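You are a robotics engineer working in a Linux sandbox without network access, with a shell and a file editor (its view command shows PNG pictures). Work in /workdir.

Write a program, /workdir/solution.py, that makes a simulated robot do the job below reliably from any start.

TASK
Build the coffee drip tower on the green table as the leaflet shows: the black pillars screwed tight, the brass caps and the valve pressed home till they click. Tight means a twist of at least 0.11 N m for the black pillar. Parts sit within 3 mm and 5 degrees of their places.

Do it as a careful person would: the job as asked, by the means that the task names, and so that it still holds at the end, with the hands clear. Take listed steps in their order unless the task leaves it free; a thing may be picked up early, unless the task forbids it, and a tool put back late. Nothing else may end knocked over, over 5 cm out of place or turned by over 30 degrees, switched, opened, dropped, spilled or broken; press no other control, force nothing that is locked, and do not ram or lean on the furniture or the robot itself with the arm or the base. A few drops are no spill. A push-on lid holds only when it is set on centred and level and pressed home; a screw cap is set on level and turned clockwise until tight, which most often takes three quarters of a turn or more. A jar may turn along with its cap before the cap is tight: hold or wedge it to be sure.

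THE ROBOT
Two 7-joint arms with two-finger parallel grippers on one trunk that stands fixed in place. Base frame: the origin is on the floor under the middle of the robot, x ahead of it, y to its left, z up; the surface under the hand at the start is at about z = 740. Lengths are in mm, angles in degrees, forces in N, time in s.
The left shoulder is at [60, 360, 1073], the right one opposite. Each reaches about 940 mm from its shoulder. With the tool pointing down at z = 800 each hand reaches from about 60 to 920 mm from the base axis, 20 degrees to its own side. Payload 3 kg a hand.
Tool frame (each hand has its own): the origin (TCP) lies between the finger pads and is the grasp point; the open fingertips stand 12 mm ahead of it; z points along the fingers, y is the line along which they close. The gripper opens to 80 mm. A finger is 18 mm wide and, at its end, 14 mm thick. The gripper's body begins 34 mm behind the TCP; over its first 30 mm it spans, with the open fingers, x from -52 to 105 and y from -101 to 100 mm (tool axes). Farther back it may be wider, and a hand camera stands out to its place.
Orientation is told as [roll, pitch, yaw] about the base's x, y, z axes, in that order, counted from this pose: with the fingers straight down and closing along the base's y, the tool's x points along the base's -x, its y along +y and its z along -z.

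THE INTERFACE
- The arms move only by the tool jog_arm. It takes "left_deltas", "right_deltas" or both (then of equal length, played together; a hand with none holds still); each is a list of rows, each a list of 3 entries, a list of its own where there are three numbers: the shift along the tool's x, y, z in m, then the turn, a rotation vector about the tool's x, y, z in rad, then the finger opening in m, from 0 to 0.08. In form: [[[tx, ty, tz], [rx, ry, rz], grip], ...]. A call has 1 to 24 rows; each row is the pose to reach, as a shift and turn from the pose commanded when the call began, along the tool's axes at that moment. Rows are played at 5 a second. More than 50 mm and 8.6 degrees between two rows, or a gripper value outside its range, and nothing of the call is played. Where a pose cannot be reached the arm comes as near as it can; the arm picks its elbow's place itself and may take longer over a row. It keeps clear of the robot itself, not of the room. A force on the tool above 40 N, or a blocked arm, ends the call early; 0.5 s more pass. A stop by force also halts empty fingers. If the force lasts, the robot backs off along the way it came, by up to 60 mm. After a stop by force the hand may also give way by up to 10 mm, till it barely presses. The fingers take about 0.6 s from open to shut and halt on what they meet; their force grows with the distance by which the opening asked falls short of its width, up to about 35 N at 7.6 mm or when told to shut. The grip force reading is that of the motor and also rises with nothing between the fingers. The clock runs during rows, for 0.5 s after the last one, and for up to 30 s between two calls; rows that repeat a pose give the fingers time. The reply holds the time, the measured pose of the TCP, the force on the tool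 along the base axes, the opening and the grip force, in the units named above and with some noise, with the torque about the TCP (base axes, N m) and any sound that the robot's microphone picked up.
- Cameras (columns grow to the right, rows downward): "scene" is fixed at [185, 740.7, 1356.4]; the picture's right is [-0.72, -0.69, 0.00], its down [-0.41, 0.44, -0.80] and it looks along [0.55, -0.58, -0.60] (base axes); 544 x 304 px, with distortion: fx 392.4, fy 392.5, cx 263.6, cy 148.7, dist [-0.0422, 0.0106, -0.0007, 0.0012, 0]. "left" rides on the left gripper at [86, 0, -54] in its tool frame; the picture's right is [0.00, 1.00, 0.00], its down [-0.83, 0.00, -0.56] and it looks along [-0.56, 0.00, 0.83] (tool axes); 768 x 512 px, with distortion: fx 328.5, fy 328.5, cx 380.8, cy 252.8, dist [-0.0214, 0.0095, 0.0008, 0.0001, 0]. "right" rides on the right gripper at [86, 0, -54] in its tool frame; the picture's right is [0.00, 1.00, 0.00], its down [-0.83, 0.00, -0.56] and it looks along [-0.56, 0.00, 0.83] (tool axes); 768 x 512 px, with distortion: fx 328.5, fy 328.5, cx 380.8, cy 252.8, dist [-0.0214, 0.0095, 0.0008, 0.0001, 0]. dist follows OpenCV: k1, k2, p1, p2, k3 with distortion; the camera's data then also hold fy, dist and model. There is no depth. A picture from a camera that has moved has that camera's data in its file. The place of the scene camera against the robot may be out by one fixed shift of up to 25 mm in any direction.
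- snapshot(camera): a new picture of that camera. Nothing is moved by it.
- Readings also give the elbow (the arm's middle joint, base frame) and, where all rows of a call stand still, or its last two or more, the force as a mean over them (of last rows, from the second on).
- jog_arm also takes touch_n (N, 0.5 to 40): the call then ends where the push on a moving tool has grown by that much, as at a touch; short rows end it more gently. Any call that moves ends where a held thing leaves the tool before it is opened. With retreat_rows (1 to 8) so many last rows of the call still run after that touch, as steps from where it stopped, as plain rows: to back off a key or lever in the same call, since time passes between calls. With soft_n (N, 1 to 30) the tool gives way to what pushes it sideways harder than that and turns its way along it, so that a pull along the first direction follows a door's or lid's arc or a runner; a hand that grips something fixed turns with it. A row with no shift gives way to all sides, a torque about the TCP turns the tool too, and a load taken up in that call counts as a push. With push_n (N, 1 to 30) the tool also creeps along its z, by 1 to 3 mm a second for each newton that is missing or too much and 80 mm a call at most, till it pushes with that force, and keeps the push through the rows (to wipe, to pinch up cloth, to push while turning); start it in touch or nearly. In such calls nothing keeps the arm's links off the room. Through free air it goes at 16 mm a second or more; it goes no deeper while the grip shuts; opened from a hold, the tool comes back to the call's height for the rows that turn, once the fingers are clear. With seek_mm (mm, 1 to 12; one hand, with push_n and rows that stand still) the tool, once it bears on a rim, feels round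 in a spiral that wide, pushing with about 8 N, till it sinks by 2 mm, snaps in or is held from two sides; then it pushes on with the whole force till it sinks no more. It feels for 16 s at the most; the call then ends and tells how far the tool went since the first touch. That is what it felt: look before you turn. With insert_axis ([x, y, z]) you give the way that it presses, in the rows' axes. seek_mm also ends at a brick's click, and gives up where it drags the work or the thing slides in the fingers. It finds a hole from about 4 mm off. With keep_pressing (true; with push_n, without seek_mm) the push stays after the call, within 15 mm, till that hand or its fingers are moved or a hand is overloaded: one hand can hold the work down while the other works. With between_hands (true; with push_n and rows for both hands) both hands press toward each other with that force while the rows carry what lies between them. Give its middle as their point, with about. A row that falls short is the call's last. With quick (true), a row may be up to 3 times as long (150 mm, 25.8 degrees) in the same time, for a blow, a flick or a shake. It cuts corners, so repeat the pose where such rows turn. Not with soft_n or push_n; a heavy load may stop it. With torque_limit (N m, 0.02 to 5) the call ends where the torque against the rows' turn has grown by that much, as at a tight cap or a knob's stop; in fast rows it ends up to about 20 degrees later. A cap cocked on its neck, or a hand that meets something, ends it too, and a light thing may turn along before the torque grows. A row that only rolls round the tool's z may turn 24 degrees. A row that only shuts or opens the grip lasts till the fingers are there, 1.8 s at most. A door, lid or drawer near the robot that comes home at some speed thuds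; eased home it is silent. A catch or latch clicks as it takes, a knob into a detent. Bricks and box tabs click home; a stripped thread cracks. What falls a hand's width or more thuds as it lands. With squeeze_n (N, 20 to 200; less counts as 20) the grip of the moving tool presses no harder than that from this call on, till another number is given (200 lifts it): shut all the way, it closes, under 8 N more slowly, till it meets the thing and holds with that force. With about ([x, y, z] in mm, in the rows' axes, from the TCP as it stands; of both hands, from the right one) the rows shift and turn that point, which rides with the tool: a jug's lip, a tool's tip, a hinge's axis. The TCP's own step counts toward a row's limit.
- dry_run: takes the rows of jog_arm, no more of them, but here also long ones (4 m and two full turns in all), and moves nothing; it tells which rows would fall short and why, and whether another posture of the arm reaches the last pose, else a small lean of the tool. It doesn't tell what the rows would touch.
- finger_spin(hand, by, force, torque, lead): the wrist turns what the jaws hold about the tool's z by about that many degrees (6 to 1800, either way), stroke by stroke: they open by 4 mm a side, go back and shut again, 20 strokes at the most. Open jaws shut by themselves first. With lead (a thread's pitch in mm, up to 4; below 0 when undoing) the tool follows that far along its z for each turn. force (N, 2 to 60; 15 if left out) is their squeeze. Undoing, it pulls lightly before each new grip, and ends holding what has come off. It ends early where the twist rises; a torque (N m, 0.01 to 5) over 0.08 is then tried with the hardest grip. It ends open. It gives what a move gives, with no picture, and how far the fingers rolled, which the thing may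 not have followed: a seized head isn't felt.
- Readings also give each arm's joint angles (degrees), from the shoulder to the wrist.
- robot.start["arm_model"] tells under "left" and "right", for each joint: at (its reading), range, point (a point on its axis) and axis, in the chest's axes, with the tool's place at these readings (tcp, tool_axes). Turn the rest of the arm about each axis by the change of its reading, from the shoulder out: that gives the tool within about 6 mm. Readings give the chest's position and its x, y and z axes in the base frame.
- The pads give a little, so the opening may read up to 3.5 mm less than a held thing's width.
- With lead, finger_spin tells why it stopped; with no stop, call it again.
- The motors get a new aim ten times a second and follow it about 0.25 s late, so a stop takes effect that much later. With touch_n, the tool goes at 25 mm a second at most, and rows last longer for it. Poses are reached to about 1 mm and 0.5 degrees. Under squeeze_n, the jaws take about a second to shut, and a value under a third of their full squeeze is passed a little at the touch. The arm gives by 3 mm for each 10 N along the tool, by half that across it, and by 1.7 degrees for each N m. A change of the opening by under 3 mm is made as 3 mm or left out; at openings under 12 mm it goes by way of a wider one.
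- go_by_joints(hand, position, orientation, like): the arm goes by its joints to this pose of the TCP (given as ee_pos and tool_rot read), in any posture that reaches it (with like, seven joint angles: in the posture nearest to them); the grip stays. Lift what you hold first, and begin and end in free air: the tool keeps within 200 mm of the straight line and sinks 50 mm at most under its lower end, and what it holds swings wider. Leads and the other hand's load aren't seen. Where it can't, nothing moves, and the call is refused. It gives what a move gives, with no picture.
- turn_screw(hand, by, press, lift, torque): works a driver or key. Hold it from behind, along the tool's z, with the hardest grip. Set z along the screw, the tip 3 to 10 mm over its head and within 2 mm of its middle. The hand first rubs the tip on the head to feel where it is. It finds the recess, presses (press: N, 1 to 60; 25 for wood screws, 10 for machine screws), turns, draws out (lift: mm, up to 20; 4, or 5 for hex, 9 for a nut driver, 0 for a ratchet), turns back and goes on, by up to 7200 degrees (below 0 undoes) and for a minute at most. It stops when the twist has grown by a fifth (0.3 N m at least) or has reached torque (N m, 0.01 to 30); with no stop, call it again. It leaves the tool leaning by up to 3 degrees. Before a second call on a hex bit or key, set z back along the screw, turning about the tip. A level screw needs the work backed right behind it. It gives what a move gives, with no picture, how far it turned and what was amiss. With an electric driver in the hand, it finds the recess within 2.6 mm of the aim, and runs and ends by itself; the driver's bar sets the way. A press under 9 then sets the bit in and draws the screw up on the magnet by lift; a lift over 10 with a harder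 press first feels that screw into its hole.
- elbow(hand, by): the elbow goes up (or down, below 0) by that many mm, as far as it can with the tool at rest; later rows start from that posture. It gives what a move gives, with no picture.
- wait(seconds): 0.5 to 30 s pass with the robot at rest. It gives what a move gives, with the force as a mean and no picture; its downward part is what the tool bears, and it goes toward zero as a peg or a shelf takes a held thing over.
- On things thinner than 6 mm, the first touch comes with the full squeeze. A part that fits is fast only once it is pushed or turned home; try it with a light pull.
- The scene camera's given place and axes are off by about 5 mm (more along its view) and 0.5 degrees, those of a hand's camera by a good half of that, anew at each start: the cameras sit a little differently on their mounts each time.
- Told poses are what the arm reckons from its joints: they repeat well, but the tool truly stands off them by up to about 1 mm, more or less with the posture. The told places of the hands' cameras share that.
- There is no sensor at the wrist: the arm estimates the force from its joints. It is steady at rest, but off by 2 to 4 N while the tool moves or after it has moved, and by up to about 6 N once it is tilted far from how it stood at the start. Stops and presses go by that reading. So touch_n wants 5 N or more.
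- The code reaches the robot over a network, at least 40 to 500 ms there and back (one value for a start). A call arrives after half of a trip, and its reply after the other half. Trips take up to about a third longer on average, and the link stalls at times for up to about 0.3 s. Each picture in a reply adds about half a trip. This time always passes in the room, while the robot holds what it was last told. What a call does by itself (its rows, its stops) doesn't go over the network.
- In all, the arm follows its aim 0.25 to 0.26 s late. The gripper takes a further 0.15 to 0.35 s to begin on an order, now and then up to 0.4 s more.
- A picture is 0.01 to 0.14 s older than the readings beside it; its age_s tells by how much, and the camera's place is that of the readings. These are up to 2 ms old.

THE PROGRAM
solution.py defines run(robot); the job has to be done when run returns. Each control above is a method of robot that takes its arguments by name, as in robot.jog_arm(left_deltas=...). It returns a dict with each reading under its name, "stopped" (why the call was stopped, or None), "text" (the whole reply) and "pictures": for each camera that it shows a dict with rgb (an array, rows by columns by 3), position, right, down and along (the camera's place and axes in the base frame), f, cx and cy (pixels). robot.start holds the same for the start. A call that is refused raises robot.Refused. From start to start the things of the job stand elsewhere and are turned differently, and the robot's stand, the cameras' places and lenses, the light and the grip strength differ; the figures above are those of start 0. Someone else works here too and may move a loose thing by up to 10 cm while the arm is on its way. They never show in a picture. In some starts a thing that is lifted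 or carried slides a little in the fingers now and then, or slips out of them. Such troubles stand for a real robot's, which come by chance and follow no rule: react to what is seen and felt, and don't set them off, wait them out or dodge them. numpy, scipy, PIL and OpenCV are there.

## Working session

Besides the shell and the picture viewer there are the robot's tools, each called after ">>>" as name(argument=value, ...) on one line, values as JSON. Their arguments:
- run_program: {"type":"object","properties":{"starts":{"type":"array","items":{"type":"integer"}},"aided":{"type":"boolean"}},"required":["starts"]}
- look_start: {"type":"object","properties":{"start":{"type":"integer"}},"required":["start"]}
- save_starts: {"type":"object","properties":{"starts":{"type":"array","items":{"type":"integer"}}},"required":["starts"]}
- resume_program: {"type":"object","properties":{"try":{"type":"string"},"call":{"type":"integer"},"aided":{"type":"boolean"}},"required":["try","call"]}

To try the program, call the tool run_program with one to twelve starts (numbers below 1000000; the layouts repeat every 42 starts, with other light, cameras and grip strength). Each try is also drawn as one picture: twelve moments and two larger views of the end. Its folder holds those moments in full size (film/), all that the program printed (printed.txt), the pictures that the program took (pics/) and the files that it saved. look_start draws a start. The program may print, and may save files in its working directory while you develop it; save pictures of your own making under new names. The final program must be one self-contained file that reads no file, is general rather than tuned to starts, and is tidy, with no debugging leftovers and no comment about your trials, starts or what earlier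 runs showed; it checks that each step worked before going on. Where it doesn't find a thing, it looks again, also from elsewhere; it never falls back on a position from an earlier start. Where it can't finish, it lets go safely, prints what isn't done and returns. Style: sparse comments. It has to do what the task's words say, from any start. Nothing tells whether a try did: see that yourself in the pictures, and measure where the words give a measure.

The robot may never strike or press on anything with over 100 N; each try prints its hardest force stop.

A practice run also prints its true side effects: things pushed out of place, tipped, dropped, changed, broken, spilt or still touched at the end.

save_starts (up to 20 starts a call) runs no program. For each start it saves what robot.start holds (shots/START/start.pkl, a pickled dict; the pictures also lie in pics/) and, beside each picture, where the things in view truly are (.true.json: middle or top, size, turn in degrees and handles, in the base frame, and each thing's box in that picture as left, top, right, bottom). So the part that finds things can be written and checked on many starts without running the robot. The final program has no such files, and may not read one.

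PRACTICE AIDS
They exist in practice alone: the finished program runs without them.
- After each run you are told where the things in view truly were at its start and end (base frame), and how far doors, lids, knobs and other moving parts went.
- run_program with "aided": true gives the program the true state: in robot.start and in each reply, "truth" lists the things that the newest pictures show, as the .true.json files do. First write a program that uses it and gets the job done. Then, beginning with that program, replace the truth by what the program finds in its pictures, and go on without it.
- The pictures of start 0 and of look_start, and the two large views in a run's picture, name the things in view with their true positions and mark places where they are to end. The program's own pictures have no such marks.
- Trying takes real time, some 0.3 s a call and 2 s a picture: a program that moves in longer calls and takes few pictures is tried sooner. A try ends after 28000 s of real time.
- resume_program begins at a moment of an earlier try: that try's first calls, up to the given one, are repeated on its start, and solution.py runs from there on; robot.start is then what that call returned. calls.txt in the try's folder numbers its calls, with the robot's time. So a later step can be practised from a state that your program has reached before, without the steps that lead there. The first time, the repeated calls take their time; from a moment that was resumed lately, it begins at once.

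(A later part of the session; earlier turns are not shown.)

```bash
cd /workdir && ls src && wc -l src/* && cat mk.sh
```

```text
10_head.py
20_vision.py
25_parts.py
27_finding.py
28_reach.py
30_arm.py
40_plan.py
45_bench.py
50_job.py
   98 src/10_head.py
  286 src/20_vision.py
  140 src/25_parts.py
  349 src/27_finding.py
  109 src/28_reach.py
   76 src/30_arm.py
  114 src/40_plan.py
  248 src/45_bench.py
  400 src/50_job.py
 1820 total
#!/bin/bash
# mk.sh [experiment.py]: build solution.py
cd /workdir; cat src/*.py "$@" > solution.py; python3 -m py_compile solution.py
```

```bash
cd /workdir && cat src/50_job.py
```

```text
# ---------------------------------------------------------------- the job

PARK = {"left": Pose([430, 500, 1100], tool(0)), "right": Pose([430, -500, 1100], tool(0))}
REST = {"left": Pose([320, 230, 1120], tool(0)), "right": Pose([320, -230, 1120], tool(0))}
NUDGES = ((0, 0), (-1.2, 0), (1.2, 0), (0, 0), (0, 1.1), (0, -1.1), (-2.4, 0), (2.4, 0), (-1.2, 1.1), (1.2, -1.1), (-1.2, -1.1), (1.2, 1.1))


class Job(Bench):
    def __init__(self, robot):
        super().__init__()
        state = dict(robot.start)
        self.arms = {name: Arm(robot, name, state) for name in HANDS}
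        self.lost_near = None

    def screen(self, arm, near, without=None):
        return screen_round(self.things(without) + arm.load, near)

    def built(self):
        return outline_of(step for step in self.steps if step.placed)

    def travel(self, arm, goal):
        """Takes the arm there, once the other one has made way."""
        for other in self.arms.values():
            if other is not arm and goal not in (PARK[arm.name], REST[arm.name]) and dist(other.pose.p, PARK[other.name].p) > 30:
                self.travel(other, PARK[other.name])
        room = self.room(self.things())
        way = route(room, arm, goal, 22) or route(room, arm, goal, 11)
        if way is None:
            raise Trouble(f"no clear way for the {arm.name} arm")
        stopped = arm.move(*way)
        self.check_grip(arm)
        if stopped or dist(arm.pose.p, goal.p) > 6 or twist(arm.pose, goal) > 3:
            raise Trouble(f"the {arm.name} arm did not get there: {stopped or 'out of reach'}")

    def approach(self, arm, pose, rise):
        """Goes to that far above the pose; a pose that can't be got to is not planned again."""
        held = arm.part
        try:
            self.travel(arm, pose.shifted(Z * rise))
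        except Trouble:
            if arm.part is held:
                self.failed.append((arm.name, pose))
            raise

    def look_from(self, arm, poses):
        """Views from these poses, or from as near to them as there is room and reach for."""
        views, room, arm.opening = [], self.room(self.things()), 80
        for pose in poses:
            options = (within_reach(arm.name, pose.shifted(Z * up)) for up in (0, 50, 100, 150, 200))
            for option in (o for o in options if clearance(room, arm, o) > 25):
                with contextlib.suppress(Trouble):
                    self.travel(arm, option)
                views.append(arm.look())
                break
        return views

    # ------------------------------------------------------------ looking for things

    def overview(self, arm):
        side, centre = SIDE[arm.name], self.base.p * [1, 1, 0]
        spots = ((-150, 300, -18), (30, 290, -8), (40, 70, -12), (-150, 70, -18))
        return self.look_from(arm, [Pose(centre + [x, side * y, 1030], tool(0, lean)) for x, y, lean in spots])

    def close_ups(self, arm, p, height):
        yaws = [bearing(p - SHOULDER[arm.name]) + SIDE[arm.name] * a for a in (75, 0, -85)]
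        return self.look_from(arm, [Pose(p * [1, 1, 0] - heading(yaw) * 35 + Z * height, tool(yaw)) for yaw in yaws])

    def survey(self, pictures):
        """Finds the base, calibrates both hand cameras on it, and finds the parts."""
        views = [View(pictures[hand], arm.gap, arm.fix) for hand, arm in self.arms.items()]
        base, score = find_base(views, (650, 50), 450)
        for arm, (x, y) in itertools.product(self.arms.values(), ((450, 200), (600, 0))):
            if score < 0.55:
                views += self.look_from(arm, [Pose([x, y * SIDE[arm.name], 1080], tool(0, -10))])
                base, score = find_base(views, (650, 50), 450)
        if score < 0.4:
            raise Trouble("the base was not found")
        self.base, views = base, []
        for arm in self.arms.values():
            wide = self.overview(arm)
            close = self.close_ups(arm, self.base.p, 915)
            arm.fix, self.base = calibrate(close + wide[2:], self.base)
            for view in wide:
                view.correct(arm.fix)
            views += wide + close
        self.table = Table(views, self.base.p)
        complete = self.take_stock(views, self.base.p, 560, False)
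        self.map_clutter(views)
        if not complete:
            any(self.take_stock(*search, False) for search in self.searches())
            self.map_clutter(views)

    def searches(self):
        """Sets of views, with the middle and reach of what they cover: round the loss, overall, then piece by piece."""
        def round_about(p):
            arm = min(self.arms.values(), key=lambda a: dist(SHOULDER[a.name], p) + 0.3 * dist(a.pose.p, p))
            return self.close_ups(arm, p, 930), p, 190

        if self.lost_near is not None:
            yield round_about(self.lost_near)
        yield [view for arm in self.arms.values() for view in self.overview(arm)], self.base.p, 560
        for x, y in ((120, 0), (-150, 0), (0, 200), (0, -200), (150, 300), (150, -300), (-170, 300), (-170, -300)):
            yield round_about(self.base.p + [x, y, 0])

    def refresh(self, views):
        """Finds the tower again, and forgets the parts that are no longer where they were."""
        if sum(view.sees(view.project(self.base(girdle(60, 22)))).mean() for view in views) >= 1.5:
            base, score = follow(views, self.built(), self.base, screen_round(self.things(), self.base.p))
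            if score < 0.4:
                base, _ = find_base(views, self.base.p, 130, self.built(), self.base.yaw)
                moved = [(step.kind, base @ step.seat) for step in self.steps if step.placed and base]
                base, score = follow(views, self.built(), base, Screen(moved)) if base else (None, 0)
            self.base = base if score >= 0.4 else self.base
        for part in list(self.loose):
            hidden, (colour, marks, _) = screen_round(self.things(part), part.middle), LOOKS[part.kind]
            near = [view for view in views if dist(view.cam.p, part.middle) < 380]
            if votes(near, part.pose(marks), colour, hidden)[1].mean() >= 2 and likeness(near, part, hidden) < 0.12:
                self.loose.remove(part)

    def find_in_seat(self, views, step):
        """Looks for a missing part in or just above this step's place."""
        kind, seat = step.kind, self.base @ step.seat
        hidden = screen_round([thing for thing in self.things() if (kind, thing[0]) != (FILTER, GLASS)], seat.p, kind)
        part = find_askew(views, kind, seat, hidden)
        if match(views, kind.plain, part.pose, hidden=hidden)[0] > 0.45 and likeness(views, part, hidden) > 0.2:
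            offset = part.pose.p - seat.p
            step.placed = math.hypot(*offset[:2]) < 3 and offset[2] < (3 if step.fast else 9) and angle_between(part.pose.axis, Z) < 5
            if not step.placed:
                self.loose.append(Part(kind, tilted(part.middle, part.pose.axis, kind) if part.lying else part.pose))

    def seek(self, step):
        """Looks for the missing parts until they are found or it has looked everywhere."""
        for views, middle, reach in self.searches():
            self.refresh(views)
            if self.missing(step.kind) and not step.placed and dist(middle[:2], self.base.p[:2]) < 120:
                self.find_in_seat(views, step)
            if self.take_stock(views, middle, reach, True):
                break
        self.lost_near = None

    def lose(self, part, near):
        if part in self.loose:
            self.loose.remove(part)
        self.lost_near = near

    # ------------------------------------------------------------ taking and placing

    def take(self, arm, part, hold):
        kind, width = part.kind, span(part.kind, hold)
        arm.opening = min(width + kind.slack, 80)
        planned = part.pose @ hold.inv()
        self.approach(arm, planned, 60)
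        view, hidden = arm.look(), self.screen(arm, part.pose.p, part)
        half, pitch = (180, 10) if kind is CAP and part.lying else (12, 2) if part.lying else (kind.period / 2, 3)
        part.pose, score = locate([view], part.outline, part.pose, 9, np.arange(-half, half + 1, pitch), hidden=hidden)
        grasp = part.pose @ hold.inv()
        if likeness([view], part, hidden) < 0.33 and (kind is not GLASS or score < 0.4):
            self.lose(part, part.middle)
            raise Trouble(f"the {kind.name} is not where it was")
        if awkwardness(self.room(self.things(part)), arm.name, grasp, arm.opening, 60) == math.inf and \
                (dist(grasp.p, planned.p) > 2.5 or twist(grasp, planned) > 6):
            raise Trouble(f"the {kind.name} has moved")
        if arm.move(grasp.shifted(Z * 35)) or arm.move(grasp, shift=5, touch_n=9) or dist(arm.pose.p, grasp.p) > 3:
            self.failed.append((arm.name, grasp))
            arm.move(grasp.shifted(Z * 60))
            raise Trouble(f"the fingers did not get to the {kind.name}")
        arm.grip(0)
        if not kind.width - 4 < arm.gap < width + 3:
            arm.grip(width + kind.slack)
            arm.move(grasp.shifted(Z * 60))
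            self.lose(part, part.middle)
            raise Trouble(f"the fingers missed the {kind.name}")
        self.loose.remove(part)
        arm.part, arm.hold = part, centred(kind, arm.pose.inv() @ part.pose, hold)
        arm.lift(20, shift=6)
        arm.lift(40)
        self.check_grip(arm)

    def check_grip(self, arm):
        if arm.part and arm.gap < arm.part.kind.width - 5:
            part, arm.part, arm.hold = arm.part, None, None
            self.lose(part, arm.pose.p)
            raise Trouble(f"the {part.kind.name} slipped out")

    def check_hold(self, arm, view):
        """Measures how the part sits in the fingers."""
        self.check_grip(arm)
        hold, score = fit_hold(view, arm.part, arm.hold)
        if score > 0.3:
            arm.hold = hold
        return score

    def check_tower(self, arm, view, step):
        """Finds the tower again and gives the step's place."""
        hidden, sidelong = self.screen(arm, self.base.p), view.cam.R[2, 2] > -0.3
        base, score = sight_sidelong(view, self.built(), self.base, hidden) if sidelong else follow([view], self.built(), self.base, hidden)
        if score < 0.33:
            self.lost_near = self.base.p
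            raise Trouble("the tower is not where it was")
        if not sidelong:
            self.base = base
        found = refine([view], outline_of(step.guides), lambda x: base @ upright([x[0], x[1], 0], x[2]),
                       (0.4, 0.4, 0.15 if step.kind is RING else 1e-3), hidden, (2.5, 1.5, 1.5))
        return found @ step.seat

    def insert(self, arm, step, end):
        """Lowers the held part into its place, turned as in end."""
        kind, spin = step.kind, upright(np.zeros(3), round((end.yaw - self.base.yaw) / 5) * 5)
        planned = end @ arm.hold.inv()
        self.approach(arm, planned, step.rise)
        for ahead, aside in NUDGES:
            view = arm.look()
            self.check_hold(arm, view)
            goal = self.check_tower(arm, view, step) @ spin @ arm.hold.inv()
            goal = goal.shifted(np.cross(Z, goal.R[:, 1]) * -ahead + goal.R[:, 1] * aside)
            if twist(goal, planned) > 12 + abs(wrap(end.yaw - (self.base @ spin).yaw)):
                raise Trouble(f"the {kind.name} has tipped in the fingers")
            arm.move(Pose([*goal.p[:2], arm.pose.p[2]], goal.R))
            self.check_grip(arm)
            touched = arm.move(goal.shifted(Z * (step.entry + 4)), shift=5, touch_n=8) or \
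                arm.move(goal.shifted(Z * -10), shift=1.3, touch_n=6)
            short = arm.pose.p[2] - goal.p[2]
            if touched and arm.gap > kind.width - 5 and short < {BLACK: 6.5, CAP: 6, VALVE: 7}.get(kind, 3):
                return short
            if arm.gap < kind.width - 5:
                arm.grip(kind.width + kind.leave)
                self.let_go(arm, step.rise - short)
                self.lost_near = self.base.p
                raise Trouble(f"the {kind.name} slipped out")
            arm.lift(step.rise - short, shift=10)
        self.failed.append((arm.name, planned))
        raise Trouble(f"the {kind.name} does not go into its place")

    def let_go(self, arm, rise):
        """Opens and lifts clear; fingertips that have sunk into the tank open too little to catch it from inside."""
        kind, rim = arm.part.kind, self.last_step(TANK).seat.p[2] + TANK.height
        in_tank = kind is VALVE and rim - 30 < heights(arm.pose, hand_boxes(arm.gap)).min() < rim + 2
        arm.grip(max(arm.gap + 3, span(kind, arm.hold) + kind.leave * (not in_tank)))
        arm.part = arm.hold = None
        arm.lift(25, shift=8)
        arm.lift(max(rise - 25, 10))

    def set_down(self, arm, end):
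        part = arm.part
        self.approach(arm, end @ arm.hold.inv(), 50)
        if end.axis[2] > 0.7:
            self.check_hold(arm, arm.look())
        goal = end @ arm.hold.inv()
        arm.move(goal.shifted(Z * 40))
        touched = arm.move(goal.shifted(Z * 5), shift=5, touch_n=8) or arm.move(goal.shifted(Z * -10), shift=1.3, touch_n=6)
        self.check_grip(arm)
        if not touched or arm.pose.p[2] > goal.p[2] + 9:
            self.failed.append((arm.name, goal))
            arm.move(goal.shifted(Z * 55), shift=10)
            raise Trouble(f"the {part.kind.name} did not come down on the table")
        self.let_go(arm, 55)
        if dist(end.p, part.pose.p) > 1:
            part = Part(part.kind, upright([*end.p[:2], TABLE], end.yaw) if end.axis[2] > 0.7 else end)
        self.loose.append(part)

    def put_away(self, arm):
        """Sets the held part down on a free spot, or where it came from."""
        part, room = arm.part, self.room(self.things())
        ends = [upright(spot, yaw) @ part.at_origin for spot in self.free_spots(room, part) for yaw in range(0, 360, 30)]
        cost, end = easiest(room, arm.name, ends + alike(part.pose, 360 if part.lying else 60), arm.hold, part.kind.width + 8, 50)
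        if cost == math.inf:
            raise Trouble(f"no place to put the {part.kind.name} down")
        self.set_down(arm, end)

    # ------------------------------------------------------------ making fast

    def screw(self, arm):
        """Turns the pillar between the fingers till the twist is well above what is asked."""
        for angle in (1000, 460, 60, 60, 300):
            if "torque asked" in arm.call("finger_spin", hand=arm.name, by=angle, force=25, torque=0.14, lead=1.0)["text"]:
                arm.call("finger_spin", hand=arm.name, by=14, force=25, torque=0.25, lead=1.0)
                return True
        return False

    def press(self, arm, forces):
        """Presses straight down with one force after the other till it clicks."""
        for force in forces:
            if not arm.clicked:
                arm.lift(-36, shift=1.5, touch_n=force)

    def fasten(self, step):
        """Goes back to a part that sits in its place, to screw it tight or to press it home with shut fingers."""
        kind, seat = step.kind, self.base @ step.seat
        hold, gap = (hold_on(BLACK, 0), 36) if kind is BLACK else (Pose(Z * (kind.height + 14), DOWN).inv(), 0)
        room = self.room([(other, pose) for other, pose in self.things() if dist(pose.p, seat.p) > 1])
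        cost, pose, arm = min(((*easiest(room, name, alike(seat, 0), hold, gap, 50), arm) for name, arm in self.arms.items()),
                              key=lambda option: option[0])
        if cost == math.inf:
            raise Trouble(f"no way to get at the {kind.name}")
        arm.opening, arm.clicked = gap, False
        self.approach(arm, pose @ hold.inv(), 50)
        blocked = arm.lift(-50 if kind is BLACK else -62, shift=3, touch_n=7)
        if kind is BLACK:
            step.fast = not blocked and self.screw(arm)
        else:
            self.press(arm, (28, 35))
        arm.opening = arm.gap
        arm.lift(55, shift=10)
        step.fast |= arm.clicked and kind is not BLACK
        self.check_seat(arm, step)
        if not step.fast:
            raise Trouble(f"the {kind.name} is not fast")

    def check_seat(self, arm, step):
        """Makes sure that the part is seen in its place; also follows the tower."""
        view, kind = arm.look(), step.kind
        if view.tool.axis[2] < -0.8:
            base, score = follow([view], self.built(), self.base, screen_round(self.things(), self.base.p))
            self.base = base if score > 0.4 else self.base
        seat = self.base @ step.seat
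        others = [(other, pose) for other, pose in self.things() if dist(pose.p, seat.p) > 1 and (kind, other) != (FILTER, GLASS)]
        pose, score = locate([view], BLACK.plain if kind is BLACK else kind.outline, seat, 6, hidden=screen_round(others, seat.p))
        step.placed = score > 0.4 and np.linalg.norm(np.cross(pose.p - seat.p, unit(seat.p - view.cam.p))) < 4
        if not step.placed:
            self.lost_near = seat.p
            raise Trouble(f"the {kind.name} is not seen in its place")
        return score, (pose.p - seat.p)[:2]

    def bring(self, step):
        """Makes one transfer toward this step."""
        transfer, final = self.plan(step)
        arm, transfer.part.pose = self.arms[transfer.hand], transfer.start
        self.take(arm, transfer.part, transfer.hold)
        if not final:
            return self.set_down(arm, transfer.end)
        arm.clicked = False
        self.insert(arm, step, transfer.end)
        if step.kind is BLACK:
            if math.hypot(*arm.hold.inv().p[:2]) > 1.2 or angle_between(arm.hold.axis, -Z) > 1.5:
                pillar = arm.pose @ arm.hold
                arm.grip(34)
                arm.move(upright(pillar.p, pillar.yaw) @ transfer.hold.inv(), shift=2)
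            step.fast = self.screw(arm)
        elif not step.fast:
            self.press(arm, (30,) if step.kind is CAP else (28, 35))
        self.let_go(arm, {CARAFE: 130, CAP: 40}.get(step.kind, 55))
        step.placed, step.fast = True, step.fast or arm.clicked and step.kind is not BLACK
        self.check_seat(arm, step)

    def advance(self, step):
        for arm in self.arms.values():
            self.check_grip(arm)
            if arm.part:
                self.put_away(arm)
        if self.lost_near is not None or not step.placed and not any(part.kind is step.kind for part in self.loose):
            self.seek(step)
        if not step.placed:
            self.bring(step)
        elif not step.fast:
            self.fasten(step)

    def do(self, step):
        """Keeps at a step through setbacks; a part that only won't click doesn't hold up the rest."""
        setbacks = []
        for _ in range(30):
            if step.done or step.placed and step.kind is not BLACK and sum(setbacks) > 2:
                return
            try:
                self.advance(step)
            except Trouble as trouble:
                print(f"Setback: {trouble}.")
                setbacks.append(step.placed)
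                if len(setbacks) > 10:
                    break
        raise Trouble(f"gave up on the {step.kind.name}")

    def wind_up(self):
        """Sets down whatever is held and takes the hands clear."""
        for arm in self.arms.values():
            for _ in range(3):
                with contextlib.suppress(Trouble):
                    self.check_grip(arm)
                    if arm.part:
                        self.put_away(arm)
            with contextlib.suppress(Trouble):
                if arm.part:
                    arm.lift(TABLE - arm.pose.p[2], shift=5, touch_n=7)
                    self.let_go(arm, 80)
                self.travel(arm, PARK[arm.name])
        for arm in self.arms.values():
            with contextlib.suppress(Trouble):
                self.travel(arm, REST[arm.name])


def run(robot):
    job = Job(robot)
    try:
        job.survey(robot.start["pictures"])
        for step in job.steps:
            job.do(step)
    except Trouble as trouble:
        print(f"Stopped: {trouble}.")
    job.wind_up()
    undone = [step.kind.name + (" (in place but not fast)" if step.placed else "") for step in job.steps if not step.done]
    print("Not done: " + ", ".join(undone) if undone else "The drip tower is built.")
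```

```bash
cd /workdir && cat src/10_head.py src/30_arm.py
```

```text
"""Builds the coffee drip tower. Lengths are in mm and angles in degrees, base frame, unless said otherwise."""
import collections
import contextlib
import copy
import itertools
import math

import cv2
import numpy as np
from scipy.spatial import cKDTree
from scipy.spatial.transform import Rotation

HANDS = ("left", "right")
SIDE = {"left": 1, "right": -1}
TABLE = 740.0
X, Y, Z = np.eye(3)
DOWN = np.diag([-1.0, 1.0, -1.0])
LENS = np.array([86.2, 0.0, -54.1])
GAZE = np.array([-0.562, 0.0, 0.827])
MOUNT = np.array([Y, np.cross(GAZE, Y), GAZE]).T


class Trouble(Exception):
    """A step did not work."""


def unit(v):
    v = np.asarray(v, float)
    return v / np.maximum(np.linalg.norm(v, axis=-1, keepdims=True), 1e-9)


def dist(a, b):
    return float(np.linalg.norm(np.asarray(a, float) - b))


def turn(vector):
    return Rotation.from_rotvec(vector, degrees=True).as_matrix()


def turn_of(matrix):
    return Rotation.from_matrix(matrix).as_rotvec(degrees=True)


def heading(angle):
    return np.array([math.cos(math.radians(angle)), math.sin(math.radians(angle)), 0.0])


def bearing(v):
    return math.degrees(math.atan2(v[1], v[0]))


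def wrap(angle, period=360.0):
    return (angle + period / 2) % period - period / 2


def angle_between(a, b):
    return math.degrees(math.acos(float(np.clip(unit(a) @ unit(b), -1, 1))))


def tool(yaw, lean=0.0):
    """Fingers down, camera looking toward yaw; a lean swings the fingertips that way."""
    return turn(Z * yaw) @ turn(Y * -lean) @ DOWN


class Pose:
    def __init__(self, p, R=None):
        self.p = np.array(p, float)
        self.R = np.eye(3) if R is None else np.array(R, float)

    def __matmul__(self, other):
        return Pose(self.p + self.R @ other.p, self.R @ other.R)

    def __call__(self, points):
        return np.asarray(points, float) @ self.R.T + self.p

    def inv(self):
        return Pose(-self.R.T @ self.p, self.R.T)

    def shifted(self, by):
        return Pose(self.p + by, self.R)

    @property
    def axis(self):
        return self.R[:, 2]

    @property
    def yaw(self):
        return bearing(self.R[:, 0])


def upright(p, yaw=0.0):
    return Pose(p, turn(Z * yaw))


def twist(a, b):
    return math.degrees(math.acos(min(max((np.sum(a.R * b.R) - 1) / 2, -1), 1)))


# ---------------------------------------------------------------- the arms

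def between(a, b, share):
    return Pose(a.p + (b.p - a.p) * share, a.R @ turn(turn_of(a.R.T @ b.R) * share))


def steps_to(a, b, shift=40.0, swing=7.5):
    turning = turn_of(a.R.T @ b.R)
    count = max(1, math.ceil(dist(a.p, b.p) / shift), math.ceil(np.linalg.norm(turning) / swing))
    shares = np.arange(1, count + 1)[:, None] / count
    return [Pose(p, a.R @ R) for p, R in zip(a.p + (b.p - a.p) * shares, turn(turning * shares))]


class Arm:
    def __init__(self, robot, name, state):
        self.robot, self.name, self.state = robot, name, state
        self.opening = min(80.0, self.gap)
        self.fix = Pose(np.zeros(3))
        self.part = self.hold = None
        self.clicked = False

    @property
    def pose(self):
        rpy = Rotation.from_euler("xyz", self.state[self.name + "_tool_rot"], degrees=True)
        return Pose(self.state[self.name + "_ee_pos"], rpy.as_matrix() @ DOWN)

    @property
    def gap(self):
        return float(self.state[self.name + "_finger_gap"])

    @property
    def load(self):
        return [(self.part.kind, self.pose @ self.hold)] if self.part else []

    def call(self, control, **arguments):
        try:
            reply = getattr(self.robot, control)(**arguments)
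        except self.robot.Refused as refusal:
            raise Trouble(f"{control} was refused: {refusal}") from refusal
        self.state.update(reply)
        self.clicked |= any(line.startswith("heard") and "snap" in line for line in reply["text"].splitlines())
        return reply

    def rows(self, poses):
        back = self.pose.inv()
        moves = [back @ pose for pose in poses]
        return [[(m.p / 1000).tolist(), np.radians(turn_of(m.R)).tolist(), self.opening / 1000] for m in moves]

    def jog(self, poses, **options):
        return self.call("jog_arm", **{self.name + "_deltas": self.rows(poses)}, **options)

    def move(self, *stations, shift=40.0, **options):
        """Goes through the stations in straight lines, easing in and out of each; gives why it stopped, if it did."""
        poses = []
        for a, b in zip((self.pose, *stations), stations):
            steps = steps_to(a, b, shift)
            if len(steps) > 2 and shift > 10:
                steps = [between(a, steps[0], 0.4), *steps[:-1], between(steps[-2], b, 0.6), b]
            poses += steps + [b] * (b is not stations[-1])
        for i in range(0, len(poses), 24):
            stopped = self.jog(poses[i:i + 24], **options)["stopped"]
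            if stopped:
                return stopped
        return None

    def lift(self, by, **options):
        return self.move(self.pose.shifted(Z * by), **options)

    def grip(self, opening, **options):
        self.opening = float(np.clip(opening, 0, 80))
        self.jog([self.pose] * 2, **options)

    def look(self):
        return View(self.robot.snapshot(camera=self.name)["pictures"][self.name], self.gap, self.fix)
```

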